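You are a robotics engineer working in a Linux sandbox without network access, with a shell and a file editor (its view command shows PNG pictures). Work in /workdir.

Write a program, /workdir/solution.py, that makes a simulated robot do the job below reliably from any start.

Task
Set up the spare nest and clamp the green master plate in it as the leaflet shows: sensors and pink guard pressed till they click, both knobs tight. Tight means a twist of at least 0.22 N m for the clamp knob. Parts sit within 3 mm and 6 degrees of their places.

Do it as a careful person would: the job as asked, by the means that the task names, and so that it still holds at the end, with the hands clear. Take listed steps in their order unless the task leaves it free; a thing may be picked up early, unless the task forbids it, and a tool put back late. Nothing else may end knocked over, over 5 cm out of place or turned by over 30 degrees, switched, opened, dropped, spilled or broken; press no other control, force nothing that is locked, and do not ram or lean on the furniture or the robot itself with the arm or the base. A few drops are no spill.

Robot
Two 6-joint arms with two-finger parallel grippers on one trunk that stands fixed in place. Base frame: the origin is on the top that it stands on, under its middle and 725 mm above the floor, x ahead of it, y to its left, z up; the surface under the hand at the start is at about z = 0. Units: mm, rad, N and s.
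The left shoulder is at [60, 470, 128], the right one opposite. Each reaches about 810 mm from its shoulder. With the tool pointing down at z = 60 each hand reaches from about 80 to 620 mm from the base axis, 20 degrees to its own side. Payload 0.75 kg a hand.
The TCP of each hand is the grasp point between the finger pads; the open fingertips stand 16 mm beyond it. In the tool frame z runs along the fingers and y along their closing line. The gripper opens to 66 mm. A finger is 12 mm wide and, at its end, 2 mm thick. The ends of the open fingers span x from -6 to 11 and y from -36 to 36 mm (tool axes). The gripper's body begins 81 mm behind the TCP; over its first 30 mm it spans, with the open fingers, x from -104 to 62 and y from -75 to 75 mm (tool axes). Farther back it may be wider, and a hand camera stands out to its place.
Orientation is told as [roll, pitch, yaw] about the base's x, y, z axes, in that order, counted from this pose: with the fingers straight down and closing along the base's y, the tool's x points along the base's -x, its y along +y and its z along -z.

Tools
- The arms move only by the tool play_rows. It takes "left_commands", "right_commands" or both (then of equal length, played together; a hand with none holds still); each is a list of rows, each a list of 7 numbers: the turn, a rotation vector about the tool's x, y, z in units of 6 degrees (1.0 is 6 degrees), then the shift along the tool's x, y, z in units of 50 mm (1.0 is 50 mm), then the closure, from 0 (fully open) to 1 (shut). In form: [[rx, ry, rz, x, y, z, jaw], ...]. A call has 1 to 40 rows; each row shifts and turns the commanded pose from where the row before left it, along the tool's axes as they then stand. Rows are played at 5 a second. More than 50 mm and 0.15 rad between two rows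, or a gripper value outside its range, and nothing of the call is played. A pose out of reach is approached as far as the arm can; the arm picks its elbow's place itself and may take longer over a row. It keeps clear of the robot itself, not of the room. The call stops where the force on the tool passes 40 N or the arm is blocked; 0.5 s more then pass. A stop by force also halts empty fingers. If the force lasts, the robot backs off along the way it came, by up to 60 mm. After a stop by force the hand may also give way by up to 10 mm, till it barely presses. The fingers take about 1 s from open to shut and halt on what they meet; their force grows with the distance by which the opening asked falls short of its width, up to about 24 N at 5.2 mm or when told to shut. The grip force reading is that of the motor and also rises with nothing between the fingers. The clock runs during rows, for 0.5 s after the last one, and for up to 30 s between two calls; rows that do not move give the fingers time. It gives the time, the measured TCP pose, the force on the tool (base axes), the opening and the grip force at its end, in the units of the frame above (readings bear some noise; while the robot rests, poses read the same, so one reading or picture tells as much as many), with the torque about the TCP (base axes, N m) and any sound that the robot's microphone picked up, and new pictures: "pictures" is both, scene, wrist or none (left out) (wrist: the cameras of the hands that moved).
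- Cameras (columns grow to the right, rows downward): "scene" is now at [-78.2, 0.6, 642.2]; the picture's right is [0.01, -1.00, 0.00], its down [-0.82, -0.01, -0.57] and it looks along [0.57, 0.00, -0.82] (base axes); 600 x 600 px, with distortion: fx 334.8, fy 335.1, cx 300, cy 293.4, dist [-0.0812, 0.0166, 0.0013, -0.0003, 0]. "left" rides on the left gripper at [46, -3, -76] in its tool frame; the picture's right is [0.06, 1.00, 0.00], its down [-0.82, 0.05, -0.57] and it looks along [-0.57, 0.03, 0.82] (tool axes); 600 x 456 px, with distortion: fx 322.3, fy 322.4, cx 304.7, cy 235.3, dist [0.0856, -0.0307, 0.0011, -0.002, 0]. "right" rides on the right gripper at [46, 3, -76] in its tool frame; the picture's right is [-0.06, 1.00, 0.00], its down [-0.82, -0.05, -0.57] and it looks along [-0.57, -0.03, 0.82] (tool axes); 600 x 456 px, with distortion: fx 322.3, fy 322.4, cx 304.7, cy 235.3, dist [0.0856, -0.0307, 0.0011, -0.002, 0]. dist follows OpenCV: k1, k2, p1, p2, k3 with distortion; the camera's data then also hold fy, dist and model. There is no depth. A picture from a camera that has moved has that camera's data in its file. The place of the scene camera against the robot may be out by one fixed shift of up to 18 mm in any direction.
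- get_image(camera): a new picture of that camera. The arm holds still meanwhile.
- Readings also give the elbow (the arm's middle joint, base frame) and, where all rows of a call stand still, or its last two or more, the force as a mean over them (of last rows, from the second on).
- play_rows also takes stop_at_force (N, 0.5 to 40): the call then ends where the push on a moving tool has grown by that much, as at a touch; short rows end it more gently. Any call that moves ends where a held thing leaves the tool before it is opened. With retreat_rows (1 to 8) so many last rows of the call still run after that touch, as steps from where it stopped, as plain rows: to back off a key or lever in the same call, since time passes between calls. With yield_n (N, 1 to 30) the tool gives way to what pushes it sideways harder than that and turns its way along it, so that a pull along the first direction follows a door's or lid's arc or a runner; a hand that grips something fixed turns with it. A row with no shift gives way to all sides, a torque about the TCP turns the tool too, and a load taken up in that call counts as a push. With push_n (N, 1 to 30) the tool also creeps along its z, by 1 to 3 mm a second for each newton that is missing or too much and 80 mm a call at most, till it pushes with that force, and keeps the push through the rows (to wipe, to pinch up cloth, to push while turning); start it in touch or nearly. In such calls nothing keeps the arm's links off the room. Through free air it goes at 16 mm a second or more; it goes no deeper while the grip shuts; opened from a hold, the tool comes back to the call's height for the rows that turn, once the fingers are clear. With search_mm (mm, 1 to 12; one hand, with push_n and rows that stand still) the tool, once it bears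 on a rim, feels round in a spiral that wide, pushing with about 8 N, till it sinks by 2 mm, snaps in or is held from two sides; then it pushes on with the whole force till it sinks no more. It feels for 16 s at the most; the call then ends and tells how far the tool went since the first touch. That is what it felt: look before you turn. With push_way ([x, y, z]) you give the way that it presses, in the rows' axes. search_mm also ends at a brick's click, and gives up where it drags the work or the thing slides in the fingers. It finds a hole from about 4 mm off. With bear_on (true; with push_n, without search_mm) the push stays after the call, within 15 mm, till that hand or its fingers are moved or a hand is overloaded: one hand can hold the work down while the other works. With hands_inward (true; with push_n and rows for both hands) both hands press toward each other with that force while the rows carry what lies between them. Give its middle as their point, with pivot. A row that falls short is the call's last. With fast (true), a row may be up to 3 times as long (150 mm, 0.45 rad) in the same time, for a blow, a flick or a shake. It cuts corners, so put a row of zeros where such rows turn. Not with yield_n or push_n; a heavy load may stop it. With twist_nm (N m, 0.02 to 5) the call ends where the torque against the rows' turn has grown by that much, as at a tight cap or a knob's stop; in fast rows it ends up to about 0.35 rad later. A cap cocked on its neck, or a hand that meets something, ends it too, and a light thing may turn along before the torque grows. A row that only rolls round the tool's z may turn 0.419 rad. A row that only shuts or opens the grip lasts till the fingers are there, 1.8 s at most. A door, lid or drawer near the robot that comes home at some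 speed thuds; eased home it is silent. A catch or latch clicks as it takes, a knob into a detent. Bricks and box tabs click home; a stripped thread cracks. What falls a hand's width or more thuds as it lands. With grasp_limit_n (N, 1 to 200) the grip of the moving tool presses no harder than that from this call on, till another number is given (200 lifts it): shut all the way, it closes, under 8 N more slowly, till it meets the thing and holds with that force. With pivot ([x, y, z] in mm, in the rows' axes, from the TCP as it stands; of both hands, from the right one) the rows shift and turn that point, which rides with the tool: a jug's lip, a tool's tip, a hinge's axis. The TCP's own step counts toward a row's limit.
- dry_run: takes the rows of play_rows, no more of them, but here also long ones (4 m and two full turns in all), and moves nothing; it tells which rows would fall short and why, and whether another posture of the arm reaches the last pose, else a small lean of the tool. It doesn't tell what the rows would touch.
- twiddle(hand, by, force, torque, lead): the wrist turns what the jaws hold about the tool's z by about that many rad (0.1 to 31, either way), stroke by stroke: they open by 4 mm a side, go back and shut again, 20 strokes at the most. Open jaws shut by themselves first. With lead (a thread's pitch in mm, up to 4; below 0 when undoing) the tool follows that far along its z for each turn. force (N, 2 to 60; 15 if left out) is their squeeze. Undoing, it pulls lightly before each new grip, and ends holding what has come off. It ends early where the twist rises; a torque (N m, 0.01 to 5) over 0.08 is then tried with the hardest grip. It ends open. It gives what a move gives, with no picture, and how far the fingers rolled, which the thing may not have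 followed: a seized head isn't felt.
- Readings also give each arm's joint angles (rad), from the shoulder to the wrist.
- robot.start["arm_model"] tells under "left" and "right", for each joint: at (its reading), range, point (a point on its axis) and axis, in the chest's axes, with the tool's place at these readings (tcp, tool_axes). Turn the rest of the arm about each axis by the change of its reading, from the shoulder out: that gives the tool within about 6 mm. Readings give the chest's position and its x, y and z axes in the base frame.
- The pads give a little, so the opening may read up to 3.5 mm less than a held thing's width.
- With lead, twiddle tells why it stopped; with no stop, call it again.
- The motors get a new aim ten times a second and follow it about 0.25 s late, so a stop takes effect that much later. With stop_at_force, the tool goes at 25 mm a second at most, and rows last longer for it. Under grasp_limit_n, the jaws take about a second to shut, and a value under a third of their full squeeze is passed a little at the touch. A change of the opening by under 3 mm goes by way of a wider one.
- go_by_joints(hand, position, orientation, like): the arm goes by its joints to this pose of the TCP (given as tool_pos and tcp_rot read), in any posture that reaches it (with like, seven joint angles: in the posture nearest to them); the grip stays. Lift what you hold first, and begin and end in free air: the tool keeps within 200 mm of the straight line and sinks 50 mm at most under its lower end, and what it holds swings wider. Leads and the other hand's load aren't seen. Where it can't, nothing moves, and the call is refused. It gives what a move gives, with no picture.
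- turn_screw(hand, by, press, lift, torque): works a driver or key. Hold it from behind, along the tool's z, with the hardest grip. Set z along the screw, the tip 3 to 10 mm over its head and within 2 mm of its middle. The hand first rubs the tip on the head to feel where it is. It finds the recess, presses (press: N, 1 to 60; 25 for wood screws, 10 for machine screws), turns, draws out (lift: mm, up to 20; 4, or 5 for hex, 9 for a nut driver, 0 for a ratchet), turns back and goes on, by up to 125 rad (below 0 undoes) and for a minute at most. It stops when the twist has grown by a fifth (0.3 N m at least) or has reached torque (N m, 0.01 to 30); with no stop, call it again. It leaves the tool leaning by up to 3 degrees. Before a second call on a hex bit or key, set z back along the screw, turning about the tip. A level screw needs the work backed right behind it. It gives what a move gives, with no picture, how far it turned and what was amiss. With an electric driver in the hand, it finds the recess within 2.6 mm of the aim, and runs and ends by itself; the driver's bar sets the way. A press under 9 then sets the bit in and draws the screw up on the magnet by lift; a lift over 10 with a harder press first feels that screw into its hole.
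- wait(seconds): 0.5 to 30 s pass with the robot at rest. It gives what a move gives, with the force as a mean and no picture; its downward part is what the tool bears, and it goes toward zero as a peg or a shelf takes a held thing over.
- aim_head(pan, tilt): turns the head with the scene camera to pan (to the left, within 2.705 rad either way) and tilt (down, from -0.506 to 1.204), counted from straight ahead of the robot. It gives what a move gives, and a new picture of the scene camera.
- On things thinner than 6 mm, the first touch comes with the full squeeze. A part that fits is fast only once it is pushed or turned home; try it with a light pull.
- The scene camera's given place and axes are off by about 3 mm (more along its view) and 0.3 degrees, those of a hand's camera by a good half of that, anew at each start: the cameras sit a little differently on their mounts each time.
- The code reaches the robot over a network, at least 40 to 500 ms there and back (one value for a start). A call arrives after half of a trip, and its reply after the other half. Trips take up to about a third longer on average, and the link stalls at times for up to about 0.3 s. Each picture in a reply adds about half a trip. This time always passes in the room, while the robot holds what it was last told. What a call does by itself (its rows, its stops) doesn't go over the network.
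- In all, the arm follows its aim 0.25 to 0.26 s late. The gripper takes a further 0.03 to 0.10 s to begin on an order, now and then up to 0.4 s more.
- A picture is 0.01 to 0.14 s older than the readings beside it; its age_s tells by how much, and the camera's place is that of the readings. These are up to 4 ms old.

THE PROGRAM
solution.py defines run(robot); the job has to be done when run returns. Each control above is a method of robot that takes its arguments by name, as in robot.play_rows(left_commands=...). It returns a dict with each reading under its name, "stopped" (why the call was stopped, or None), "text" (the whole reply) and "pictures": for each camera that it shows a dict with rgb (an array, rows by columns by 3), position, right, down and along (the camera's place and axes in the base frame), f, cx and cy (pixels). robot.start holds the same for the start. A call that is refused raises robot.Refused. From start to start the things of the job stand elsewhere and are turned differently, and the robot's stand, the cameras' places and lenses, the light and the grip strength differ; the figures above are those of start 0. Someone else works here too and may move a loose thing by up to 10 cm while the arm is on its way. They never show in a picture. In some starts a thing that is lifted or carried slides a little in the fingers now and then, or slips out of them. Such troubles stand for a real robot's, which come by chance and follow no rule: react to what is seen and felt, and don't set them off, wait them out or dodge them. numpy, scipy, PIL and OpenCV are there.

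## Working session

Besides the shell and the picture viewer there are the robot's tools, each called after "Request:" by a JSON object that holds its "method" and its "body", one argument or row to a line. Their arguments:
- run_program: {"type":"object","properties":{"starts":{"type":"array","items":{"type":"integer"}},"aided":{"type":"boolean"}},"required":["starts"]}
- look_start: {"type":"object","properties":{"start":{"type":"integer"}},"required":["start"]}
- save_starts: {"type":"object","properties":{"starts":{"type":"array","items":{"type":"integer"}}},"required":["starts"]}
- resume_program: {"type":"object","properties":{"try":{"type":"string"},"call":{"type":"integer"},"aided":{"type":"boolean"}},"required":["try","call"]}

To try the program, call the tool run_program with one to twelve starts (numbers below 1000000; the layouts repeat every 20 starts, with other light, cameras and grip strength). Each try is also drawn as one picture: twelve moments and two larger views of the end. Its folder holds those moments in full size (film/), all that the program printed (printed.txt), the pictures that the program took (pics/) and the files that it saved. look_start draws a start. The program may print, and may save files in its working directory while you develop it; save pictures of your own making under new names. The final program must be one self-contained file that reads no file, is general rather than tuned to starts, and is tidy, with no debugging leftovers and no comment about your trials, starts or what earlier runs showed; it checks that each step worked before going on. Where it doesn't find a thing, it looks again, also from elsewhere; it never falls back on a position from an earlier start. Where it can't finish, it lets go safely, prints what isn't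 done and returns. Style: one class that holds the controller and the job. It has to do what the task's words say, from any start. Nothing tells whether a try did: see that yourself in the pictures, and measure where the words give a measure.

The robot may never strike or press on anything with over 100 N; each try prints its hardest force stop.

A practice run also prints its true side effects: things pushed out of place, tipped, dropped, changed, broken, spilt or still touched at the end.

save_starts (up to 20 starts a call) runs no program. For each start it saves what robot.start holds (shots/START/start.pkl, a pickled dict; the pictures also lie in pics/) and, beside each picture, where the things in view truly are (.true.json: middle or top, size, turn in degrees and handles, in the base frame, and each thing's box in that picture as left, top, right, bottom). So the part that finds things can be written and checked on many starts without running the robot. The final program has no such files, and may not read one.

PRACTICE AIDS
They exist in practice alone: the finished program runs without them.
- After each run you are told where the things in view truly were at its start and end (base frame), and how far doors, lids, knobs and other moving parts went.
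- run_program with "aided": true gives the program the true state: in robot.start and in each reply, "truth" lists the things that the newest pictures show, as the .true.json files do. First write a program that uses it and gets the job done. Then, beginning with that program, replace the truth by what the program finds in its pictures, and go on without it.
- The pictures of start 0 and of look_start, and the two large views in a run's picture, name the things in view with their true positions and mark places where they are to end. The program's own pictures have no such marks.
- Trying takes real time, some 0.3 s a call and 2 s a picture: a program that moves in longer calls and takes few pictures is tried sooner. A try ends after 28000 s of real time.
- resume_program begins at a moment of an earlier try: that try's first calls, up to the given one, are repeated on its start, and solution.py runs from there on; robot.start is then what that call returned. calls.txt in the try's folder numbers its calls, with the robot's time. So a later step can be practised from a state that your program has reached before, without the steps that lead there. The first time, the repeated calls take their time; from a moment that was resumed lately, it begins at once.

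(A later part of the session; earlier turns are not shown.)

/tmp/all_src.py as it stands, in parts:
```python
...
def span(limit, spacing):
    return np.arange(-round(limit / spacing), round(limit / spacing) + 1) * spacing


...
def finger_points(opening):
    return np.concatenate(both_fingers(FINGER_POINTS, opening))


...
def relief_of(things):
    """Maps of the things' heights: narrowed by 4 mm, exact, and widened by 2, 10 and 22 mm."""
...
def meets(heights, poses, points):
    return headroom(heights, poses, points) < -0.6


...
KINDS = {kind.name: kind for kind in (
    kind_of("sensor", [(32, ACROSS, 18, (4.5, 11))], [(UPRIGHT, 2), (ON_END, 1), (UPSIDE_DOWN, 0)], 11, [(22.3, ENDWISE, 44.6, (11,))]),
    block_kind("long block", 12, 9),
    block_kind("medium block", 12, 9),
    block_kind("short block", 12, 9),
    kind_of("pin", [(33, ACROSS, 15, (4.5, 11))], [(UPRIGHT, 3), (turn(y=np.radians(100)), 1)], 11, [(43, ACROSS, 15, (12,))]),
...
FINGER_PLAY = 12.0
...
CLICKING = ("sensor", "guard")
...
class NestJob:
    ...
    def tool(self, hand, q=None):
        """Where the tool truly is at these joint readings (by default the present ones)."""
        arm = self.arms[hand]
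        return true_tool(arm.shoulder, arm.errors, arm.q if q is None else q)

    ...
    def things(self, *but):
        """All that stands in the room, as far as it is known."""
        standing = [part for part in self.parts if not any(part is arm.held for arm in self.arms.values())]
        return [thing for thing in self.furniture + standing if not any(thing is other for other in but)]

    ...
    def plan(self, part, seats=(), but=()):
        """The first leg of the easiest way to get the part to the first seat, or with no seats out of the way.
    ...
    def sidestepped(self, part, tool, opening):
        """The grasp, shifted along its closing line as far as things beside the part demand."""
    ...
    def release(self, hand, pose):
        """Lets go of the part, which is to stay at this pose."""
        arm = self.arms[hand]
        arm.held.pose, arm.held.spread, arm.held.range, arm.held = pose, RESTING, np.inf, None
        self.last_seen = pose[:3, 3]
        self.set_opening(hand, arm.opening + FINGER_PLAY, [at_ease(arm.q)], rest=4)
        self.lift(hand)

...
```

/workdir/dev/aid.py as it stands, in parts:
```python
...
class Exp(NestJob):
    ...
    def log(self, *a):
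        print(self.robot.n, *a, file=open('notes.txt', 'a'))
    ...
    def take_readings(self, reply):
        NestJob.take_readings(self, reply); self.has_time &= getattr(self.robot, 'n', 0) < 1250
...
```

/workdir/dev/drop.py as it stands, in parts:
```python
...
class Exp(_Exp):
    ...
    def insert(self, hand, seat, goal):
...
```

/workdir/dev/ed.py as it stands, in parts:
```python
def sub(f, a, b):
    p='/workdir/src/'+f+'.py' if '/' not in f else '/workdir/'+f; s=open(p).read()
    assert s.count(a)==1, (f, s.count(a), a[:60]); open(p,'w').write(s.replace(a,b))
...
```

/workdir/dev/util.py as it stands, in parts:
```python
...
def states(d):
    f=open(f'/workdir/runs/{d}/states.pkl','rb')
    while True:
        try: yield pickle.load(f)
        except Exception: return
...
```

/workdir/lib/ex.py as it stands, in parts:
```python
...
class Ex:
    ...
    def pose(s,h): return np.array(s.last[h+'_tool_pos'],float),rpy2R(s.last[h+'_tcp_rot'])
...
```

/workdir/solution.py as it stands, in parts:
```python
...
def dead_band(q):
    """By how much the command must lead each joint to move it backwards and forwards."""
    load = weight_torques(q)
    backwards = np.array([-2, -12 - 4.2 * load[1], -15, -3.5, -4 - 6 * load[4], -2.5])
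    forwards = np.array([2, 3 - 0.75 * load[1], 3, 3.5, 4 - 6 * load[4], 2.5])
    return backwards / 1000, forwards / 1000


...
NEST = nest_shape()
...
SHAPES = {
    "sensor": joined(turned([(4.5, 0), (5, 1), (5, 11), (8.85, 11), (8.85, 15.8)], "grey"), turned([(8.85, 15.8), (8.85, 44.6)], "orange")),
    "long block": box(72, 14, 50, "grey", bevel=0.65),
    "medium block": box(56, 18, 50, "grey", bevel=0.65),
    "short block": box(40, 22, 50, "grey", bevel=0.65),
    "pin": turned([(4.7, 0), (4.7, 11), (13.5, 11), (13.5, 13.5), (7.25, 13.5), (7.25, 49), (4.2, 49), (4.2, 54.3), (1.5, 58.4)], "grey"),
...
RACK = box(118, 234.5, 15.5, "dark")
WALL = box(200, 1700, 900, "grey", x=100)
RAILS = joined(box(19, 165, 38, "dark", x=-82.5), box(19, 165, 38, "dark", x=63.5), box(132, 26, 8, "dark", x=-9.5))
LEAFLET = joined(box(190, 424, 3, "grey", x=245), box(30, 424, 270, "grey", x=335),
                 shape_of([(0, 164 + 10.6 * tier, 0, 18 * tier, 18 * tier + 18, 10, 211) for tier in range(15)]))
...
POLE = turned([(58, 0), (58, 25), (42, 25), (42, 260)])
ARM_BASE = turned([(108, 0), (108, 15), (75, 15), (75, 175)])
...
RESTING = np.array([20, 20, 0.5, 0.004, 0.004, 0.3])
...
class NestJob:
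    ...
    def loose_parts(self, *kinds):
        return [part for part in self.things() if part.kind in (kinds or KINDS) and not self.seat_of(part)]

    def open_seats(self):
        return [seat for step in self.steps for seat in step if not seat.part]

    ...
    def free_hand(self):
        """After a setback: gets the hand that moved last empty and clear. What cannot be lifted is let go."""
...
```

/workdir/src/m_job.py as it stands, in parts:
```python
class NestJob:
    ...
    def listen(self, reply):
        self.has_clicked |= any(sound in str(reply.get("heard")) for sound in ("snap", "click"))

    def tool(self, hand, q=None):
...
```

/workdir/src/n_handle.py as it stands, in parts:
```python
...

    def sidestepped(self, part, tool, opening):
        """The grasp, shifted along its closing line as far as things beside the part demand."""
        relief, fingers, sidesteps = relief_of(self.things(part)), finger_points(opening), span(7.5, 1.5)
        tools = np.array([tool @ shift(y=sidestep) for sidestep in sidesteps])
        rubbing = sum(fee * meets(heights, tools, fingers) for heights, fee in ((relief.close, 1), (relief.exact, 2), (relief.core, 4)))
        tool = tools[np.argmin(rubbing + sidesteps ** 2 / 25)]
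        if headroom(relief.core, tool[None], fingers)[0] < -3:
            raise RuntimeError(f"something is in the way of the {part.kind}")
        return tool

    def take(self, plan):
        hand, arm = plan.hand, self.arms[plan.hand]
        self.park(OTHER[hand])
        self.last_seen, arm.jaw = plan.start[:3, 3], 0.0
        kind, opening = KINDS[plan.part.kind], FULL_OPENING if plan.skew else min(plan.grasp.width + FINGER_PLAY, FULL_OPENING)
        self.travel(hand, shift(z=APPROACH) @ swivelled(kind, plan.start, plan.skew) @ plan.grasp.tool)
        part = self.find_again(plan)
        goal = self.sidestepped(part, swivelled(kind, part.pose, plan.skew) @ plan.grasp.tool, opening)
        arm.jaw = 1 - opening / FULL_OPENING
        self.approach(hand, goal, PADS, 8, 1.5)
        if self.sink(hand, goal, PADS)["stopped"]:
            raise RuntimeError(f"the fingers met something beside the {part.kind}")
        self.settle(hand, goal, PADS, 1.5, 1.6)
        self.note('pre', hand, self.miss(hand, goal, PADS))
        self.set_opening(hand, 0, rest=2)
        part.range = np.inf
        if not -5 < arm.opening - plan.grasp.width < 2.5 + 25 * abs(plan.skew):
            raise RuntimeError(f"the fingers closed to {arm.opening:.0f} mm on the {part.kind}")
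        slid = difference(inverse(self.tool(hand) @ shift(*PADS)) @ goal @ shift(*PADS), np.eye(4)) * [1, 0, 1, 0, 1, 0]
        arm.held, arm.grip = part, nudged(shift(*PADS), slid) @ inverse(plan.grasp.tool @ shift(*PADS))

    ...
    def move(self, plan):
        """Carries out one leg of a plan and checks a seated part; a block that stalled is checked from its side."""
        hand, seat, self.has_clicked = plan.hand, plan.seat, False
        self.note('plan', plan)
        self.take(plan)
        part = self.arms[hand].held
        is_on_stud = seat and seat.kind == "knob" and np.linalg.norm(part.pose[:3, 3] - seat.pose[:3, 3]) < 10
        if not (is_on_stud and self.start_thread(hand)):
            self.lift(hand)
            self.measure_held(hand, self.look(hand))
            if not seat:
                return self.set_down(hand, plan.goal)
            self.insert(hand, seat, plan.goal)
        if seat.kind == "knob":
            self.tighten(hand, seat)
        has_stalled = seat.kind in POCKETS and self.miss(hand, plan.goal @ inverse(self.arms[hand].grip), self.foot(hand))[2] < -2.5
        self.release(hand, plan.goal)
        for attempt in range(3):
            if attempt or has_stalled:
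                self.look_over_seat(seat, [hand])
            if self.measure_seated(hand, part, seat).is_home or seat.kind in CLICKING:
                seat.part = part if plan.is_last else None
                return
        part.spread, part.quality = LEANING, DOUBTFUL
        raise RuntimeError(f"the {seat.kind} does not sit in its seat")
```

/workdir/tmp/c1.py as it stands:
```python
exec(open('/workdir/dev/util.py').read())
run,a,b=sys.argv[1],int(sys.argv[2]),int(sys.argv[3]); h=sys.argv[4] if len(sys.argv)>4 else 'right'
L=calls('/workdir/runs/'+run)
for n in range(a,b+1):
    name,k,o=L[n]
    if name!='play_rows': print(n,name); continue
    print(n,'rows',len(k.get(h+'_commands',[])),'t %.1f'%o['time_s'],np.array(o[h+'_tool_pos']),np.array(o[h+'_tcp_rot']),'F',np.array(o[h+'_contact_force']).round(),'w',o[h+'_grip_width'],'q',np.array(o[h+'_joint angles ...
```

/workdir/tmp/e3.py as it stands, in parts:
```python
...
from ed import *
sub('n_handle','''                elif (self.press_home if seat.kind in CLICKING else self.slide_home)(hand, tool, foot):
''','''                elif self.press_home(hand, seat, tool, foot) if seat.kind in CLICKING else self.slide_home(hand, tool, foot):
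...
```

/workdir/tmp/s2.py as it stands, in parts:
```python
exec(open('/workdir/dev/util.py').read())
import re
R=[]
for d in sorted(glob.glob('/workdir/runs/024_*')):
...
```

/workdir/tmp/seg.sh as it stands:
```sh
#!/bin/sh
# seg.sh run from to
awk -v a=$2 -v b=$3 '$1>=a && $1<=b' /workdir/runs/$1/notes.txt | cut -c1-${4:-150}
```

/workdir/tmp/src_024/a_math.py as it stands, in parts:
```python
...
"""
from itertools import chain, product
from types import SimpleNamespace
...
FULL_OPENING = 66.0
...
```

```bash
cd /workdir; export OMP_NUM_THREADS=1; python tmp/c1.py 024_start178 239 246 | cut -c1-170; sh tmp/seg.sh 024_start178 245 262 150; python tmp/c1.py 024_start177 99 105 left | cut -c1-190; sh tmp/seg.sh 024_start177 88 94 130 | grep PLAN; grep -E "PLAN|SETBACK|stirred|pushed" runs/024_start173/notes.txt | awk '/PLAN medium/{f=1} /PLAN pin/{f=0} f' | cut -c1-110 | head -60
```

```text
239 rows 19 t 570.0 [ 650.6 -273.2   86.7] [0.02 0.24 2.93] F [-8. -3.  0.] w 65.3 q [ 0.37  1.02  0.    0.4  -0.15  1.52 -2.57]   []
240 get_image
241 rows 6 t 573.7 [ 643.1 -281.    30.6] [0.04 0.23 2.85] F [28. 10. -1.] w 26.6 q [ 0.37  0.98  0.    0.66 -0.17  1.35 -2.46]   []
242 rows 5 t 575.6 [ 646.3 -277.4   39.5] [0.02 0.25 2.84] F [27. 10. -0.] w 26.6 q [ 0.37  0.96  0.    0.67 -0.18  1.33 -2.44]   []
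243 rows 5 t 577.5 [ 646.7 -278.8   26.8] [0.03 0.24 2.85] F [-22.  -8.   0.] w 26.6 q [ 0.37  0.98  0.    0.67 -0.18  1.32 -2.44]   []
244 rows 4 t 579.2 [ 646.6 -277.    33.4] [0.02 0.24 2.85] F [-3. -2. -6.] w 26.6 q [ 0.37  0.98  0.    0.66 -0.17  1.33 -2.45]   []
245 rows 2 t 580.9 [ 646.8 -276.8   34.2] [0.02 0.24 2.85] F [22.  9. -2.] w 0.0 q [ 0.37  0.97  0.    0.66 -0.17  1.33 -2.45]   []
246 rows 4 t 582.7 [ 646.6 -276.5   34.6] [0.02 0.24 2.85] F [21.  8. -0.] w 11.9 q [ 0.37  0.97  0.    0.66 -0.17  1.33 -2.45]   []
245 SETBACK the fingers closed to 0 mm on the pin [ 663.32 -271.2    38.84] 
247 PLAN pin right cost 1.7 lean 15 15 w 15 [ 667. -274.    0.] [300. -42.   5.] seat True t 586 cpu 40
249     measure pin share 0.35 n 56 step [-11.15   8.55  -0.02] [-0.01 -0.02 -0.51]
249     obs [ 687. -277.  170.] seeds 4 NEW post[ 548. -308.    5.] q0.80 t0 pin[ 654. -263.   16.] q0.94 t100 GONE pin[ 667. -274.    0.] q0.94 t0 po
249 SETBACK the pin no longer lies as it did [ 663.15 -272.49   84.01] 
250 PLAN pin right cost 12.9 lean 10 10 w 15 [ 654. -263.   16.] [ 211. -220.   16.] rest False t 593 cpu 41
252     measure pin share 0.56 n 95 step [ 1.06 -1.01  0.24] [-0.   -0.02  0.32]
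252     obs [ 563. -251.  141.] seeds 0
255     pre [-0.77  0.67  0.13] [0.19 0.37 0.31]
258     held pin share 0.58 n 60 step [-0.99  0.09 -1.23] [ 0.   -0.01  0.05]
260     held pin share 0.59 n 60 step [ 0.33  0.02 -0.47] [-0.    1.24 -0.01]
99 rows 18 t 199.6 [155.6 289.8  59.4] [-0.01 -0.51 -2.09] F [ 1. -2.  6.] w 16.5 q [ 0.58 -0.37  0.    2.65  0.65  0.94 -1.92]   []
100 get_image
101 rows 6 t 201.9 [152.9 289.2  20.2] [-0.01 -0.51 -2.11] F [3. 1. 6.] w 16.5 q [ 0.6  -0.22  0.    2.71  0.76  0.79 -2.09]   []
102 rows 6 t 203.8 [156.5 287.8  14.7] [-0.01 -0.52 -2.1 ] F [-7.  8. 25.] w 16.8 q [ 0.58 -0.18  0.    2.71  0.8   0.76 -2.15]   []
103 rows 5 t 204.6 [155.2 288.5  15.1] [-0.02 -0.52 -2.08] F [ 2. -0. -2.] w 20.2 q [ 0.58 -0.18  0.    2.71  0.8   0.78 -2.14] stopped in row 2 (left hand): the force on the too  []
104 rows 6 t 206.4 [156.4 289.4  64.2] [-0.02 -0.51 -2.09] F [ 2. -3. -8.] w 29.0 q [ 0.58 -0.37  0.    2.63  0.63  0.97 -1.9 ]   []
105 rows 37 t 214.9 [153.9 273.1  66. ] [-0.06 -0.88  1.07] F [ 1. -2.  5.] w 66.1 q [ 1.54  0.2   0.    2.18 -0.46  1.55  2.78]   []
205 PLAN medium block left cost 1.1 lean 10 10 w 18.0 [133.  -6.  50.] [408. 109.  54.] seat True t 441 cpu 49
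221      stirred [0.11 1.44 9.7 ] [-0.28 -0.23 -0.14]
228      stirred [ 1.25  1.05 11.56] [ 0.16 -0.16 -0.01]
230 SETBACK the medium block did not go into its seat [407.95 105.7   74.91] 
243 PLAN long block left cost 0.6 lean 0 0 w 14.0 [110. -90.  50.] [491.  96.  54.] seat True t 524 cpu 54
259      stirred [ 0.35 -2.88 13.02] [-0.9  -0.85 -0.47]
266      stirred [-0.47  2.36  9.9 ] [-0.41 -0.23 -0.15]
268 SETBACK the long block did not go into its seat [491.83 100.84  83.23] 
275 PLAN medium block left cost 1.4 lean 2 0 w 18.0 [167. 282.  51.] [408. 109.  54.] seat True t 592 cpu 58
291      stirred [ 0.36 -0.21  5.12] [-0.48  0.07  0.03]
292      pushed [ 0.29 -0.06  0.11] [ 0.11  0.05 -0.25]
298 PLAN long block left cost 1.0 lean 0 0 w 14.0 [122. -79.   0.] [491.  96.   4.] seat True t 645 cpu 60
318      stirred [0.13 0.76 4.41] [-0.15 -0.21 -0.09]
319      pushed [ 0.13  0.29 -0.02] [ 0.02 -0.04 -0.14]
```

```bash
cd /workdir && export OMP_NUM_THREADS=1; sed -n 1,22p src/a_math.py; cat > tmp/e4.py <<'E'
import sys; sys.path.insert(0,'/workdir/dev')
from ed import *
sub('m_job','''        self.has_clicked |= any(sound in str(reply.get("heard")) for sound in ("snap", "click"))
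''','''        """A part snaps as it clicks home, and pops if it comes loose again."""
        for sound in re.findall("snap|click|pop", str(reply.get("heard"))):
            self.has_clicked = sound != "pop"
''')
sub('a_math','from itertools import','import re\nfrom itertools import')
sub('n_handle','''        self.release(hand, plan.goal)
        for attempt in range(3):
''','''        self.release(hand, plan.goal)
        if seat.kind in CLICKING and not self.has_clicked:
            raise RuntimeError(f"the {seat.kind} has come loose again")
        for attempt in range(3):
''')
sub('n_handle','''    def sidestepped(self, part, tool, opening):
        """The grasp, shifted along its closing line as far as things beside the part demand."""
        relief, fingers, sidesteps = relief_of(self.things(part)), finger_points(opening), span(7.5, 1.5)
''','''    def straddling(self, part, tool, opening):
        """The grasp, shifted as things beside the part demand, and its opening: wider for a part that tips easily."""
        relief, wider = relief_of(self.things(part)), min(opening + FINGER_PLAY, FULL_OPENING)
        if KINDS[part.kind].has_stem and part.pose[2, 2] > 0.9 and not meets(relief.near, tool[None], finger_points(wider))[0]:
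            return tool, wider
        fingers, sidesteps = finger_points(opening), span(7.5, 1.5)
''')
sub('n_handle','''            raise RuntimeError(f"something is in the way of the {part.kind}")
        return tool
''','''            raise RuntimeError(f"something is in the way of the {part.kind}")
        return tool, opening
''')
sub('n_handle','goal = self.sidestepped(part,','goal, opening = self.straddling(part,')
E
python tmp/e4.py; cat mk.sh; cat dev/drop.py; sed -n 55,70p dev/aid.py; cat dev/rec.py | tail -8
```

```text
"""Sets up the spare nest and clamps the master plate in it, in the order of the leaflet.

Units are mm, rad, N and s. Poses are 4 x 4 matrices. The work frame is the robot's base frame
as the scene camera sees it, with the bench at z = 0. Both arms are calibrated on the nest's own
markings, and every part is measured with the hand cameras before and after it is moved.
"""
from itertools import chain, product
from types import SimpleNamespace

import cv2
import numpy as np
from scipy.optimize import least_squares
from scipy.spatial.transform import Rotation

# ---------------------------------------------------------------------------- poses

UP = np.array([0.0, 0.0, 1.0])


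def shift(x=0.0, y=0.0, z=0.0):
    pose = np.eye(4)
    pose[:3, 3] = x, y, z
#!/bin/sh
# usage: mk.sh [exp file]  -> dev build with recorder
cd /workdir; cat src/[a-z]_*.py "$@" dev/rec.py > solution.py; python -m py_compile solution.py

_Exp = Exp
class Exp(_Exp):
    drops = None
    def insert(self, hand, seat, goal):
        arm = self.arms[hand]
        if self.drops is None:
            self.rng = r = np.random.default_rng(int(abs(sum(self.robot.start['pictures']['scene']['position']))*1000 + self.robot.start['pictures']['scene']['f']*100))
            self.drops = [r.choice(['sensor', 'medium block', 'short block', 'pin', 'post', 'pillar', 'plate'])] + list(r.choice(['finger', 'collar', 'knob', 'guard'], 2, replace=False))
            self.log('DROPS', self.drops)
        if seat.kind in self.drops:
            self.drops.remove(seat.kind)
            T = shift(z=KINDS[seat.kind].mouth + 36) @ goal @ inverse(arm.grip)
            T = shift(*unit((self.tool(hand)[:3, 3] - T[:3, 3]) * [1, 1, 0]) * self.rng.uniform(10, 130) * (1.8 if seat.kind == 'plate' else 1)) @ T
            gap = headroom(relief_of(self.things()).wide, T[None], np.r_[finger_points(66), carry(arm.grip, surface_points(arm.held.shape))])[0]
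            self.travel(hand, shift(z=max(18 - gap, 0)) @ T)
            self.set_opening(hand, arm.opening + 10, rest=4); self.set_opening(hand, 0, rest=6)
            self.log('DROPPED', seat.kind, self.tool(hand)[:3, 3])
        _Exp.insert(self, hand, seat, goal)
            new = [tag(p) for p in self.parts if not any(p is k for k in self.known)]; gone = [tag(k) for k in self.known if not any(p is k for p in self.parts)]
            self.log('    obs', a[0].pose[:3, 3].round(), 'seeds', len(new_parts.log), *(['NEW', *new] if new else []), *(['GONE', *gone] if gone else [])); self.known = list(self.parts); new_parts.log.clear()
def run(robot):
    j = Exp(robot)
    try: j.run()
    except Exception:
        import traceback; j.log(traceback.format_exc()); raise
    j.log('END', [s.kind for s in j.open_seats()]); j.snap()
            try: o = getattr(s._r, name)(**k)
            except s.Refused as e:
                s._put(name, k, str(e)); raise
            s._put(name, k, o); s.last = {**s.last, **o}; return o
        return call
_run = run
def run(robot):
    _run(robot if 'replay' in vars(type(robot)) else _Rec(robot))
```

```bash
cd /workdir && export OMP_NUM_THREADS=1; cat > tmp/mkres.py <<'E'
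exec(open('/workdir/dev/util.py').read())
import base64,zlib
for k,S in states('024_start178'):
    if k>=702: break
S.pop('known',None)
print(k,len(pickle.dumps(S)))
open('/workdir/dev/res.py','w').write('''
import base64, zlib
def run(robot):
    j = Exp.__new__(Exp); vars(j).update(pickle.loads(zlib.decompress(base64.b64decode(%r)))); j.robot = robot
    for t in j.parts: t.shape = SHAPES[t.kind]
    for t in j.furniture: t.shape = {'nest':NEST,'leaflet':LEAFLET,'pole':POLE,'wall':WALL,'base':ARM_BASE,'rack':RACK,'rails':RAILS}[t.kind]
    j.take_readings(robot.start); a = j.arms['right']; a.aim = a.q + dead_band(a.q)[0] * [0, 1, 1, 0, 0, 0]; a.jaw = 1 - a.opening / 66; j.hand = 'right'
    g = j.loose_parts('guard')[0]; g.pose, g.spread, g.range = j.steps[-1][0].pose, RESTING, np.inf
    j.free_hand(); j.run(); j.log('END', [s.kind for s in j.open_seats()])
''' % base64.b64encode(zlib.compress(pickle.dumps(S))))
E
python tmp/mkres.py; ./mk.sh dev/aid.py; timeout 100 python dev/dry.py 18 2>&1 | tail -2; ./mk.sh dev/aid.py dev/res.py; ls -la solution.py
```

```text
702 704361
The nest is set up and the plate is clamped.
18 calls 375 rows 3463 cpu 26 moves 26
-rw-r--r-- 1 agent agent 244217 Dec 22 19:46 solution.py
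```

Request:
{"method": "resume_program", "body": {
  "try": "024_start178",
  "call": 719
}}

```text
start 178: the program ran to its end; ended at 1756 s after 26 calls; force stops 0; side effects: none; picture: runs/025_start178/film.png
truly, at the start (base frame, mm): nest pin middle [649.0, -278.0, 29.0], turned -100.0 degrees; nest pin middle [333.0, -480.0, 29.0], turned 21.0 degrees; nest pin middle [638.0, -428.0, 29.0], turned -31.0 degrees; guide post middle [533.0, -311.0, 41.0], turned -90.0 degrees; guide post middle [533.0, -369.0, 41.0], turned -90.0 degrees; long rest block middle [198.0, -180.0, 25.0], turned 49.0 degrees; medium rest block middle [218.0, -294.0, 25.0], turned -145.0 degrees; short rest block middle [417.0, -322.0, 25.0], turned 51.0 degrees; clamp pillar middle [153.0, 24.0, 22.0], turned 2.0 degrees; clamp finger middle [334.0, -319.0, 5.0], turned 5.0 degrees; brass collar middle [195.0, -419.0, 5.0], turned -76.0 degrees; clamp pillar middle [199.0, 105.0, 22.0], turned -53.0 degrees; clamp finger middle [496.0, -469.0, 5.0], turned 69.0 degrees; brass collar middle [102.0, -333.0, 5.0], turned -138.0 degrees; green master plate middle [366.0, 380.0, 48.0], turned -90.0 degrees; orange sensor middle [424.0, -460.0, 23.0], turned -21.0 degrees
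truly, at the end (base frame, mm): nest pin middle [284.0, -45.0, 34.0], turned 22.0 degrees; nest pin middle [495.0, -46.0, 34.0], turned 79.0 degrees; nest pin middle [284.0, 71.0, 34.0], turned -35.0 degrees; guide post middle [528.0, 100.0, 41.0], turned -15.0 degrees; guide post middle [528.0, 10.0, 41.0], turned -59.0 degrees; medium rest block middle [407.0, 118.0, 29.0], turned -90.0 degrees; clamp pillar middle [410.0, -94.0, 38.0], turned 90.0 degrees; clamp finger middle [411.0, -83.0, 64.0], turned -91.0 degrees; clamp pillar middle [409.0, 195.0, 38.0], turned -90.0 degrees; clamp finger middle [411.0, 183.0, 64.0], turned 91.0 degrees; green master plate middle [357.0, 50.0, 62.0], turned -91.0 degrees; orange sensor middle [435.0, 5.0, 28.0], turned 12.0 degrees; orange sensor middle [350.0, 15.0, 28.0], turned -34.0 degrees; clamp knob middle [410.0, -82.0, 92.0], turned 139.0 degrees; clamp knob middle [410.0, 182.0, 92.0], turned -88.0 degrees; pink boss guard middle [405.0, 49.0, 69.0], turned -126.0 degrees
The nest is set up and the plate is clamped.
```

```bash
cd /workdir; export OMP_NUM_THREADS=1; cut -c1-130 runs/025_start178/notes.txt; cp -r src tmp/src_026; python final.py solution.py; python -m py_compile solution.py; grep -n "note(\|\.log\|pickle\|open(\|imwrite\|print(" solution.py; grep -n "#" solution.py | grep -v "# ------" | cut -c1-170
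```

```text
1 PLAN guard left cost 0.5 lean 5 5 w 25.5 [420.  54.  61.] [420.  54.  61.] seat True t 1701 cpu 2
4     measure guard share 0.62 n 37 step [-0.76 -0.77 -0.04] [-0.01 -0.03  0.03]
4     obs [376.  77. 197.] seeds 0 NEW plate[420.  54.  54.] q1.00 t0 sensor[451.   9.   5.] q0.94 t0 sensor[366.  19.   5.] q0.94
9     pre [-0.31 -0.57 -0.28] [0.14 0.49 0.2 ]
10 HEARD snap
11 HEARD pop
12     held guard share 0.64 n 25 step [-0.16 -0.    0.45] [ 0.02 -0.7  -0.  ]
14     held guard share 0.63 n 24 step [-0.06  0.01  0.2 ] [ 0.01  0.04 -0.  ]
14     nest plate share 0.83 n 145 step [ 0.49 -0.13 -0.85] [ 0.02 -0.05 -0.52]
18      above [-0.86  1.3  15.47] [-0.46 -0.48  0.01]
19 HEARD snap
19      stirred [-0.73  0.3   0.25] [ 0.23  0.4  -0.4 ]
23     nest plate share 0.94 n 169 step [ 1.46 -0.34 -1.17] [-0.01 -0.06 -0.5 ]
23     sits guard share 0.73 n 44 step [-0.78 -0.2  -1.36] [ 0.61 -0.32  0.  ]
26 END []
2052 lines, longest 157
722:    red, green, blue = np.moveaxis(np.log(cv2.GaussianBlur(view.rgb, (0, 0), 0.8) + 4), -1, 0)
2034:                print(f"Setback: {setback}")
2046:                print(f"The {hand} arm is not parked: {setback}")
2048:        print("Not done: " + ", ".join(left) if left else "The nest is set up and the plate is clamped.")
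124:# An arm's errors: joint zeros, bending under load, the shoulder's place, the camera's seat.
145:#
146:# A solid is a row (round, x, y, foot, top, a, b): an upright cone with the radii a and b at its
147:# foot and top, or a box with the half sides a and b. A crease is a sample of a visible edge:
148:# its point, its tangent, the normals of its two faces and the change of tone outward across it
149:# (zero where that depends on the light).
335:# The colours of parts, each with the least half width of a patch that could be a part.
518:# Cross-sections (z, x from, x to, y from, y to) in tool axes; a finger's y counts from its pad.
614:# How far a part may differ from its guessed pose (shifts, turns).
619:# By the number of a part's spins: the rests from which it can come to lean on something, and by how many degrees.
623:# The share of a part's creases that a good picture shows, where that is less than usual.
1005:# Views of the nest: how far short of its middle and aside of it, height, lean and roll.
```

Request:
{"method": "run_program", "body": {
  "starts": [180,181,182,183,184,186,187,188,190,199]
}}

```text
start 180: the program ran to its end; ended at 1406 s after 615 calls; force stops 1, the hardest at 42 N; side effects: none; picture: runs/026_start180/film.png
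truly, at the start (base frame, mm): nest pin middle [277.0, -388.0, 29.0], turned 64.0 degrees; nest pin middle [235.0, -103.0, 29.0], turned 138.0 degrees; nest pin middle [329.0, -303.0, 29.0], turned 164.0 degrees; guide post middle [533.0, -311.0, 41.0], turned -90.0 degrees; guide post middle [533.0, -369.0, 41.0], turned -90.0 degrees; long rest block middle [322.0, -222.0, 25.0], turned 94.0 degrees; medium rest block middle [286.0, -472.0, 25.0], turned 49.0 degrees; short rest block middle [619.0, -430.0, 25.0], turned -171.0 degrees; clamp pillar middle [183.0, -129.0, 22.0], turned 99.0 degrees; clamp finger middle [92.0, -129.0, 5.0], turned -132.0 degrees; brass collar middle [505.0, -499.0, 5.0], turned -103.0 degrees; clamp pillar middle [191.0, 154.0, 22.0], turned 174.0 degrees; clamp finger middle [119.0, -275.0, 5.0], turned 72.0 degrees; brass collar middle [667.0, -221.0, 5.0], turned 161.0 degrees; green master plate middle [366.0, 380.0, 48.0], turned -90.0 degrees; orange sensor middle [327.0, -403.0, 23.0], turned -132.0 degrees
truly, at the end (base frame, mm): nest pin middle [284.0, -45.0, 34.0], turned 107.0 degrees; nest pin middle [284.0, 72.0, 34.0], turned -171.0 degrees; guide post middle [528.0, 11.0, 41.0], turned -58.0 degrees; guide post middle [528.0, 100.0, 41.0], turned -28.0 degrees; clamp pillar middle [410.0, -94.0, 38.0], turned 90.0 degrees; clamp finger middle [410.0, 183.0, 64.0], turned 90.0 degrees; brass collar middle [410.0, 181.0, 74.0], turned -15.0 degrees; clamp pillar middle [410.0, 194.0, 38.0], turned 90.0 degrees; clamp finger middle [411.0, -83.0, 64.0], turned -91.0 degrees; brass collar middle [411.0, -82.0, 74.0], turned 72.0 degrees; green master plate middle [356.0, 50.0, 62.0], turned -90.0 degrees; clamp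 knob middle [410.0, 182.0, 92.0], turned 121.0 degrees; clamp knob middle [410.0, -82.0, 92.0], turned 77.0 degrees; pink boss guard middle [404.0, 50.0, 69.0], turned 142.0 degrees
Setback: the right arm was stopped: stopped in row 3 (right hand): the force on the tool passed its limit at 42 N (the readings are from after the stop); the commanded pose is now the measured one
The nest is set up and the plate is clamped.

start 181: the program ran to its end; ended at 1499 s after 673 calls; force stops 0; side effects: none; picture: runs/026_start181/film.png
truly, at the start (base frame, mm): nest pin middle [313.0, -371.0, 29.0], turned -57.0 degrees; nest pin middle [195.0, -16.0, 29.0], turned 170.0 degrees; nest pin middle [534.0, -414.0, 29.0], turned 61.0 degrees; guide post middle [533.0, -311.0, 41.0], turned -90.0 degrees; guide post middle [533.0, -369.0, 41.0], turned -90.0 degrees; long rest block middle [651.0, -225.0, 25.0], turned -179.0 degrees; medium rest block middle [353.0, -244.0, 25.0], turned -101.0 degrees; short rest block middle [70.0, -243.0, 25.0], turned -64.0 degrees; clamp pillar middle [100.0, -314.0, 22.0], turned -25.0 degrees; clamp finger middle [338.0, -488.0, 5.0], turned 149.0 degrees; brass collar middle [405.0, -196.0, 5.0], turned -94.0 degrees; clamp pillar middle [632.0, -283.0, 22.0], turned -52.0 degrees; clamp finger middle [158.0, -219.0, 5.0], turned 76.0 degrees; brass collar middle [218.0, -336.0, 5.0], turned -39.0 degrees; green master plate middle [366.0, 380.0, 48.0], turned -90.0 degrees; orange sensor middle [451.0, -143.0, 16.0], turned 177.0 degrees
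truly, at the end (base frame, mm): nest pin middle [284.0, 71.0, 34.0], turned -1.0 degrees; nest pin middle [284.0, -46.0, 34.0], turned -164.0 degrees; guide post middle [528.0, 10.0, 41.0], turned -60.0 degrees; guide post middle [528.0, 100.0, 41.0], turned -28.0 degrees; clamp pillar middle [409.0, 194.0, 38.0], turned -88.0 degrees; clamp finger middle [411.0, -83.0, 64.0], turned -90.0 degrees; brass collar middle [410.0, -82.0, 74.0], turned -95.0 degrees; clamp pillar middle [410.0, -94.0, 38.0], turned 90.0 degrees; clamp finger middle [410.0, 183.0, 64.0], turned 92.0 degrees; brass collar middle [410.0, 182.0, 74.0], turned -53.0 degrees; green master plate middle [356.0, 49.0, 62.0], turned -90.0 degrees; clamp knob middle [410.0, 182.0, 92.0], turned 143.0 degrees; clamp knob middle [410.0, -82.0, 92.0], turned 95.0 degrees; pink boss guard middle [404.0, 49.0, 69.0], turned -87.0 degrees
The nest is set up and the plate is clamped.

start 182: the program ran to its end; ended at 1359 s after 650 calls; force stops 1, the hardest at 40 N; side effects: none; picture: runs/026_start182/film.png
truly, at the start (base frame, mm): nest pin middle [171.0, -102.0, 29.0], turned -37.0 degrees; nest pin middle [413.0, -491.0, 29.0], turned 135.0 degrees; nest pin middle [414.0, -433.0, 29.0], turned 119.0 degrees; guide post middle [533.0, -311.0, 41.0], turned -90.0 degrees; guide post middle [533.0, -369.0, 41.0], turned -90.0 degrees; long rest block middle [319.0, -234.0, 25.0], turned 134.0 degrees; medium rest block middle [371.0, -338.0, 25.0], turned -21.0 degrees; short rest block middle [213.0, -182.0, 25.0], turned -165.0 degrees; clamp pillar middle [165.0, -12.0, 22.0], turned -147.0 degrees; clamp finger middle [244.0, -270.0, 5.0], turned -93.0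 degrees; brass collar middle [323.0, -396.0, 5.0], turned 119.0 degrees; clamp pillar middle [263.0, -364.0, 22.0], turned 120.0 degrees; clamp finger middle [79.0, -205.0, 5.0], turned -9.0 degrees; brass collar middle [601.0, -422.0, 5.0], turned 21.0 degrees; green master plate middle [366.0, 380.0, 48.0], turned -90.0 degrees; orange sensor middle [361.0, -157.0, 23.0], turned 54.0 degrees
truly, at the end (base frame, mm): nest pin middle [284.0, 71.0, 34.0], turned 177.0 degrees; nest pin middle [284.0, -46.0, 34.0], turned -178.0 degrees; guide post middle [528.0, 10.0, 41.0], turned -60.0 degrees; guide post middle [528.0, 100.0, 41.0], turned -15.0 degrees; clamp pillar middle [409.0, 195.0, 38.0], turned -90.0 degrees; clamp finger middle [409.0, -83.0, 64.0], turned -90.0 degrees; brass collar middle [410.0, -82.0, 74.0], turned 163.0 degrees; clamp pillar middle [410.0, -94.0, 38.0], turned -90.0 degrees; clamp finger middle [410.0, 183.0, 64.0], turned 90.0 degrees; brass collar middle [410.0, 183.0, 74.0], turned 63.0 degrees; green master plate middle [357.0, 49.0, 62.0], turned -90.0 degrees; clamp knob middle [410.0, -82.0, 92.0], turned 159.0 degrees; clamp knob middle [410.0, 182.0, 92.0], turned -176.0 degrees; pink boss guard middle [404.0, 49.0, 69.0], turned 93.0 degrees
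Setback: the fingers closed to 0 mm on the finger
Setback: the finger no longer lies as it did
The nest is set up and the plate is clamped.

start 183: the program ran to its end; ended at 1541 s after 699 calls; force stops 1, the hardest at 40 N; side effects: none; picture: runs/026_start183/film.png
truly, at the start (base frame, mm): nest pin middle [355.0, -260.0, 29.0], turned -97.0 degrees; nest pin middle [158.0, -124.0, 29.0], turned -54.0 degrees; nest pin middle [380.0, -407.0, 29.0], turned -102.0 degrees; guide post middle [533.0, -311.0, 41.0], turned -90.0 degrees; guide post middle [533.0, -369.0, 41.0], turned -90.0 degrees; long rest block middle [337.0, -182.0, 25.0], turned 95.0 degrees; medium rest block middle [556.0, -434.0, 25.0], turned -155.0 degrees; short rest block middle [190.0, -411.0, 25.0], turned 132.0 degrees; clamp pillar middle [358.0, -336.0, 22.0], turned -151.0 degrees; clamp finger middle [188.0, -185.0, 5.0], turned -26.0 degrees; brass collar middle [159.0, -291.0, 5.0], turned 15.0 degrees; clamp pillar middle [110.0, -40.0, 22.0], turned 173.0 degrees; clamp finger middle [201.0, 40.0, 5.0], turned 55.0 degrees; brass collar middle [384.0, -476.0, 5.0], turned 52.0 degrees; green master plate middle [366.0, 380.0, 48.0], turned -90.0 degrees; orange sensor middle [386.0, -178.0, 23.0], turned -77.0 degrees
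truly, at the end (base frame, mm): nest pin middle [284.0, -45.0, 34.0], turned 162.0 degrees; nest pin middle [284.0, 72.0, 34.0], turned -46.0 degrees; guide post middle [528.0, 11.0, 41.0], turned -57.0 degrees; guide post middle [528.0, 100.0, 41.0], turned -27.0 degrees; clamp pillar middle [409.0, -94.0, 38.0], turned -91.0 degrees; clamp finger middle [410.0, -83.0, 64.0], turned -91.0 degrees; brass collar middle [410.0, -82.0, 74.0], turned 60.0 degrees; clamp pillar middle [410.0, 195.0, 38.0], turned 90.0 degrees; clamp finger middle [411.0, 183.0, 64.0], turned 90.0 degrees; brass collar middle [411.0, 182.0, 74.0], turned 161.0 degrees; green master plate middle [357.0, 51.0, 62.0], turned -90.0 degrees; clamp knob middle [410.0, 182.0, 92.0], turned -35.0 degrees; clamp knob middle [410.0, -82.0, 92.0], turned -113.0 degrees; pink boss guard middle [405.0, 51.0, 69.0], turned -109.0 degrees
Setback: the right arm was stopped: stopped in row 9 (right hand): the held thing left the tool; the commanded pose is now the measured one
Setback: the pin did not go into its seat
The nest is set up and the plate is clamped.

start 184: the program ran to its end; ended at 1393 s after 644 calls; force stops 0; side effects: none; picture: runs/026_start184/film.png
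truly, at the start (base frame, mm): nest pin middle [335.0, -355.0, 29.0], turned -105.0 degrees; nest pin middle [532.0, -246.0, 34.0], turned 106.0 degrees; nest pin middle [267.0, -237.0, 29.0], turned 75.0 degrees; guide post middle [533.0, -361.0, 41.0], turned -90.0 degrees; guide post middle [533.0, -419.0, 41.0], turned -90.0 degrees; long rest block middle [332.0, -272.0, 25.0], turned 96.0 degrees; medium rest block middle [442.0, -503.0, 25.0], turned -17.0 degrees; short rest block middle [655.0, -341.0, 25.0], turned 78.0 degrees; clamp pillar middle [406.0, -408.0, 22.0], turned 176.0 degrees; clamp finger middle [619.0, -530.0, 5.0], turned -178.0 degrees; brass collar middle [291.0, -438.0, 5.0], turned 46.0 degrees; clamp pillar middle [251.0, -514.0, 22.0], turned 147.0 degrees; clamp finger middle [127.0, -127.0, 5.0], turned 45.0 degrees; brass collar middle [266.0, -346.0, 5.0], turned -46.0 degrees; green master plate middle [366.0, 330.0, 48.0], turned -90.0 degrees; orange sensor middle [667.0, -234.0, 23.0], turned -63.0 degrees
truly, at the end (base frame, mm): nest pin middle [284.0, 21.0, 34.0], turned -75.0 degrees; nest pin middle [284.0, -96.0, 34.0], turned 164.0 degrees; nest pin middle [495.0, -96.0, 34.0], turned 76.0 degrees; guide post middle [528.0, -40.0, 41.0], turned -59.0 degrees; guide post middle [528.0, 50.0, 41.0], turned -12.0 degrees; clamp pillar middle [409.0, 144.0, 38.0], turned -88.0 degrees; clamp finger middle [409.0, -133.0, 64.0], turned -90.0 degrees; brass collar middle [409.0, -132.0, 74.0], turned 104.0 degrees; clamp pillar middle [410.0, -144.0, 38.0], turned -89.0 degrees; clamp finger middle [410.0, 133.0, 64.0], turned 90.0 degrees; green master plate middle [357.0, 0.0, 62.0], turned -90.0 degrees; clamp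 knob middle [410.0, 132.0, 92.0], turned 124.0 degrees; clamp knob middle [410.0, -132.0, 92.0], turned -39.0 degrees; pink boss guard middle [405.0, -1.0, 69.0], turned -91.0 degrees
Setback: the short block did not go into its seat
The nest is set up and the plate is clamped.

start 186: the program ran to its end; ended at 1573 s after 653 calls; force stops 0; side effects: none; picture: runs/026_start186/film.png
truly, at the start (base frame, mm): nest pin middle [580.0, -191.0, 29.0], turned 156.0 degrees; nest pin middle [219.0, -165.0, 29.0], turned -109.0 degrees; nest pin middle [342.0, -180.0, 29.0], turned -110.0 degrees; guide post middle [533.0, -311.0, 41.0], turned -90.0 degrees; guide post middle [533.0, -369.0, 41.0], turned -90.0 degrees; long rest block middle [375.0, -396.0, 25.0], turned -16.0 degrees; medium rest block middle [213.0, -450.0, 25.0], turned -67.0 degrees; short rest block middle [478.0, -517.0, 25.0], turned -177.0 degrees; clamp pillar middle [133.0, -354.0, 22.0], turned -172.0 degrees; clamp finger middle [170.0, 49.0, 5.0], turned 53.0 degrees; brass collar middle [303.0, -354.0, 5.0], turned -118.0 degrees; clamp pillar middle [48.0, -178.0, 22.0], turned 27.0 degrees; clamp finger middle [266.0, -223.0, 5.0], turned 17.0 degrees; brass collar middle [276.0, -308.0, 5.0], turned -99.0 degrees; green master plate middle [366.0, 380.0, 48.0], turned -90.0 degrees; orange sensor middle [446.0, -144.0, 23.0], turned 90.0 degrees
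truly, at the end (base frame, mm): nest pin middle [284.0, -46.0, 34.0], turned -61.0 degrees; nest pin middle [284.0, 72.0, 34.0], turned -114.0 degrees; nest pin middle [495.0, -45.0, 34.0], turned -99.0 degrees; guide post middle [528.0, 10.0, 41.0], turned -57.0 degrees; guide post middle [528.0, 100.0, 41.0], turned -27.0 degrees; medium rest block middle [407.0, 118.0, 29.0], turned 90.0 degrees; clamp pillar middle [410.0, -94.0, 38.0], turned 92.0 degrees; clamp finger middle [411.0, 183.0, 64.0], turned 90.0 degrees; brass collar middle [410.0, 181.0, 74.0], turned -45.0 degrees; clamp pillar middle [409.0, 194.0, 38.0], turned 90.0 degrees; clamp finger middle [409.0, -83.0, 64.0], turned -90.0 degrees; brass collar middle [410.0, -82.0, 74.0], turned -70.0 degrees; green master plate middle [357.0, 49.0, 62.0], turned -90.0 degrees; orange sensor middle [350.0, 15.0, 28.0], turned 29.0 degrees; orange sensor middle [435.0, 5.0, 28.0], turned 144.0 degrees; clamp knob middle [410.0, 182.0, 92.0], turned 174.0 degrees
Setback: the left arm was stopped: stopped in row 7 (left hand): the held thing left the tool; the commanded pose is now the measured one
The nest is set up and the plate is clamped.

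start 187: the program ran to its end; ended at 1240 s after 620 calls; force stops 0; side effects: none; picture: runs/026_start187/film.png
truly, at the start (base frame, mm): nest pin middle [220.0, -175.0, 29.0], turned 68.0 degrees; nest pin middle [393.0, -355.0, 10.0], turned 97.0 degrees; nest pin middle [410.0, -162.0, 29.0], turned -23.0 degrees; guide post middle [533.0, -311.0, 41.0], turned -90.0 degrees; guide post middle [533.0, -369.0, 41.0], turned -90.0 degrees; long rest block middle [181.0, -65.0, 25.0], turned -52.0 degrees; medium rest block middle [678.0, -339.0, 25.0], turned -2.0 degrees; short rest block middle [303.0, -501.0, 25.0], turned 61.0 degrees; clamp pillar middle [268.0, -417.0, 22.0], turned -90.0 degrees; clamp finger middle [548.0, -446.0, 5.0], turned -40.0 degrees; brass collar middle [230.0, -339.0, 5.0], turned -112.0 degrees; clamp pillar middle [181.0, 149.0, 22.0], turned -46.0 degrees; clamp finger middle [291.0, -217.0, 5.0], turned 29.0 degrees; brass collar middle [150.0, -248.0, 5.0], turned 60.0 degrees; green master plate middle [366.0, 380.0, 48.0], turned -90.0 degrees; orange sensor middle [512.0, -138.0, 23.0], turned 54.0 degrees
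truly, at the end (base frame, mm): nest pin middle [495.0, -45.0, 34.0], turned 68.0 degrees; nest pin middle [284.0, -45.0, 34.0], turned -146.0 degrees; nest pin middle [284.0, 72.0, 34.0], turned -8.0 degrees; guide post middle [528.0, 10.0, 41.0], turned -59.0 degrees; guide post middle [528.0, 100.0, 41.0], turned -30.0 degrees; medium rest block middle [407.0, 118.0, 29.0], turned 90.0 degrees; clamp pillar middle [410.0, -94.0, 38.0], turned -91.0 degrees; clamp finger middle [410.0, -83.0, 64.0], turned -90.0 degrees; brass collar middle [410.0, -82.0, 74.0], turned -98.0 degrees; clamp pillar middle [410.0, 195.0, 38.0], turned -91.0 degrees; clamp finger middle [411.0, 183.0, 64.0], turned 90.0 degrees; brass collar middle [410.0, 183.0, 74.0], turned 76.0 degrees; green master plate middle [358.0, 50.0, 62.0], turned -90.0 degrees; orange sensor middle [435.0, 5.0, 28.0], turned 69.0 degrees; orange sensor middle [350.0, 15.0, 28.0], turned 36.0 degrees; clamp knob middle [410.0, 182.0, 92.0], turned 99.0 degrees
Setback: the guard did not go into its seat
The nest is set up and the plate is clamped.

start 188: the program ran to its end; ended at 1359 s after 616 calls; force stops 0; side effects: none; picture: runs/026_start188/film.png
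truly, at the start (base frame, mm): nest pin middle [213.0, -297.0, 29.0], turned -105.0 degrees; nest pin middle [638.0, -379.0, 29.0], turned -115.0 degrees; nest pin middle [619.0, -241.0, 29.0], turned -97.0 degrees; guide post middle [533.0, -311.0, 41.0], turned -90.0 degrees; guide post middle [533.0, -369.0, 41.0], turned -90.0 degrees; long rest block middle [411.0, -153.0, 25.0], turned 30.0 degrees; medium rest block middle [210.0, -126.0, 25.0], turned -68.0 degrees; short rest block middle [405.0, -474.0, 25.0], turned 6.0 degrees; clamp pillar middle [309.0, -301.0, 22.0], turned 94.0 degrees; clamp finger middle [219.0, -439.0, 5.0], turned -167.0 degrees; brass collar middle [304.0, -214.0, 5.0], turned 142.0 degrees; clamp pillar middle [376.0, -299.0, 22.0], turned -42.0 degrees; clamp finger middle [74.0, -133.0, 5.0], turned -15.0 degrees; brass collar middle [135.0, -229.0, 5.0], turned -73.0 degrees; green master plate middle [366.0, 380.0, 48.0], turned -90.0 degrees; orange sensor middle [619.0, -198.0, 23.0], turned -77.0 degrees
truly, at the end (base frame, mm): nest pin middle [284.0, 72.0, 34.0], turned -54.0 degrees; nest pin middle [284.0, -45.0, 34.0], turned 98.0 degrees; guide post middle [528.0, 11.0, 41.0], turned -60.0 degrees; guide post middle [528.0, 100.0, 41.0], turned -27.0 degrees; clamp pillar middle [409.0, 194.0, 38.0], turned 91.0 degrees; clamp finger middle [410.0, -83.0, 64.0], turned -90.0 degrees; brass collar middle [410.0, 182.0, 74.0], turned -174.0 degrees; clamp pillar middle [410.0, -94.0, 38.0], turned -89.0 degrees; clamp finger middle [410.0, 183.0, 64.0], turned 91.0 degrees; brass collar middle [411.0, -82.0, 74.0], turned -87.0 degrees; green master plate middle [356.0, 52.0, 62.0], turned -90.0 degrees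; clamp knob middle [410.0, 182.0, 92.0], turned -21.0 degrees; clamp knob middle [410.0, -82.0, 92.0], turned -104.0 degrees; pink boss guard middle [404.0, 51.0, 69.0], turned -49.0 degrees
Setback: the pillar no longer lies as it did
The nest is set up and the plate is clamped.

start 190: the program ran to its end; ended at 1730 s after 742 calls; force stops 0; side effects: none; picture: runs/026_start190/film.png
truly, at the start (base frame, mm): nest pin middle [580.0, -246.0, 29.0], turned -30.0 degrees; nest pin middle [429.0, -214.0, 29.0], turned 30.0 degrees; nest pin middle [315.0, -218.0, 29.0], turned -28.0 degrees; guide post middle [533.0, -311.0, 41.0], turned -90.0 degrees; guide post middle [533.0, -369.0, 41.0], turned -90.0 degrees; long rest block middle [667.0, -354.0, 25.0], turned -93.0 degrees; medium rest block middle [253.0, -404.0, 25.0], turned -58.0 degrees; short rest block middle [189.0, -227.0, 25.0], turned 59.0 degrees; clamp pillar middle [341.0, -329.0, 22.0], turned -105.0 degrees; clamp finger middle [218.0, -58.0, 5.0], turned -83.0 degrees; brass collar middle [614.0, -445.0, 5.0], turned -87.0 degrees; clamp pillar middle [388.0, -445.0, 22.0], turned 146.0 degrees; clamp finger middle [192.0, -310.0, 5.0], turned -113.0 degrees; brass collar middle [249.0, -325.0, 5.0], turned 92.0 degrees; green master plate middle [366.0, 380.0, 48.0], turned -90.0 degrees; orange sensor middle [660.0, -179.0, 23.0], turned -12.0 degrees
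truly, at the end (base frame, mm): nest pin middle [284.0, 72.0, 34.0], turned -1.0 degrees; nest pin middle [284.0, -45.0, 34.0], turned -15.0 degrees; guide post middle [528.0, 10.0, 41.0], turned -60.0 degrees; guide post middle [528.0, 100.0, 41.0], turned -24.0 degrees; clamp pillar middle [410.0, -94.0, 38.0], turned -90.0 degrees; clamp finger middle [410.0, -83.0, 64.0], turned -90.0 degrees; brass collar middle [411.0, -82.0, 74.0], turned 178.0 degrees; clamp pillar middle [409.0, 194.0, 38.0], turned -90.0 degrees; clamp finger middle [411.0, 183.0, 64.0], turned 90.0 degrees; brass collar middle [409.0, 182.0, 74.0], turned 151.0 degrees; green master plate middle [357.0, 50.0, 62.0], turned -90.0 degrees; clamp knob middle [410.0, -82.0, 92.0], turned -90.0 degrees; clamp knob middle [410.0, 182.0, 92.0], turned -152.0 degrees; pink boss guard middle [405.0, 50.0, 69.0], turned -172.0 degrees
Setback: the right arm was stopped: stopped in row 7 (right hand): the held thing left the tool; the commanded pose is now the measured one
The nest is set up and the plate is clamped.

start 199: the program ran to its end; ended at 1520 s after 652 calls; force stops 1, the hardest at 48 N; side effects: none; picture: runs/026_start199/film.png
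truly, at the start (base frame, mm): nest pin middle [245.0, -276.0, 29.0], turned 62.0 degrees; nest pin middle [475.0, -253.0, 34.0], turned -90.0 degrees; nest pin middle [368.0, -486.0, 29.0], turned -47.0 degrees; guide post middle [533.0, -311.0, 41.0], turned -90.0 degrees; guide post middle [533.0, -369.0, 41.0], turned -90.0 degrees; long rest block middle [391.0, -253.0, 25.0], turned 5.0 degrees; medium rest block middle [633.0, -239.0, 25.0], turned 153.0 degrees; short rest block middle [414.0, -183.0, 25.0], turned -35.0 degrees; clamp pillar middle [165.0, -76.0, 22.0], turned 80.0 degrees; clamp finger middle [358.0, -388.0, 5.0], turned 124.0 degrees; brass collar middle [508.0, -143.0, 5.0], turned -144.0 degrees; clamp pillar middle [221.0, -140.0, 22.0], turned -91.0 degrees; clamp finger middle [306.0, -191.0, 5.0], turned -104.0 degrees; brass collar middle [355.0, -154.0, 5.0], turned -8.0 degrees; green master plate middle [366.0, 380.0, 48.0], turned -90.0 degrees; orange sensor middle [470.0, -467.0, 23.0], turned -173.0 degrees
truly, at the end (base frame, mm): nest pin middle [284.0, 72.0, 34.0], turned -11.0 degrees; nest pin middle [284.0, -45.0, 34.0], turned -86.0 degrees; guide post middle [527.0, 101.0, 41.0], turned -5.0 degrees; guide post middle [528.0, 10.0, 41.0], turned -52.0 degrees; clamp pillar middle [410.0, 194.0, 38.0], turned 88.0 degrees; clamp finger middle [409.0, 183.0, 64.0], turned 90.0 degrees; brass collar middle [410.0, -81.0, 74.0], turned -175.0 degrees; clamp pillar middle [409.0, -94.0, 38.0], turned -90.0 degrees; clamp finger middle [410.0, -83.0, 64.0], turned -91.0 degrees; green master plate middle [358.0, 51.0, 62.0], turned -90.0 degrees; clamp knob middle [410.0, -82.0, 92.0], turned 150.0 degrees; clamp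 knob middle [410.0, 182.0, 92.0], turned 143.0 degrees; pink boss guard middle [405.0, 51.0, 69.0], turned 92.0 degrees
Setback: the right arm was stopped: stopped in row 10 (right hand): the held thing left the tool; the commanded pose is now the measured one
The nest is set up and the plate is clamped.
```

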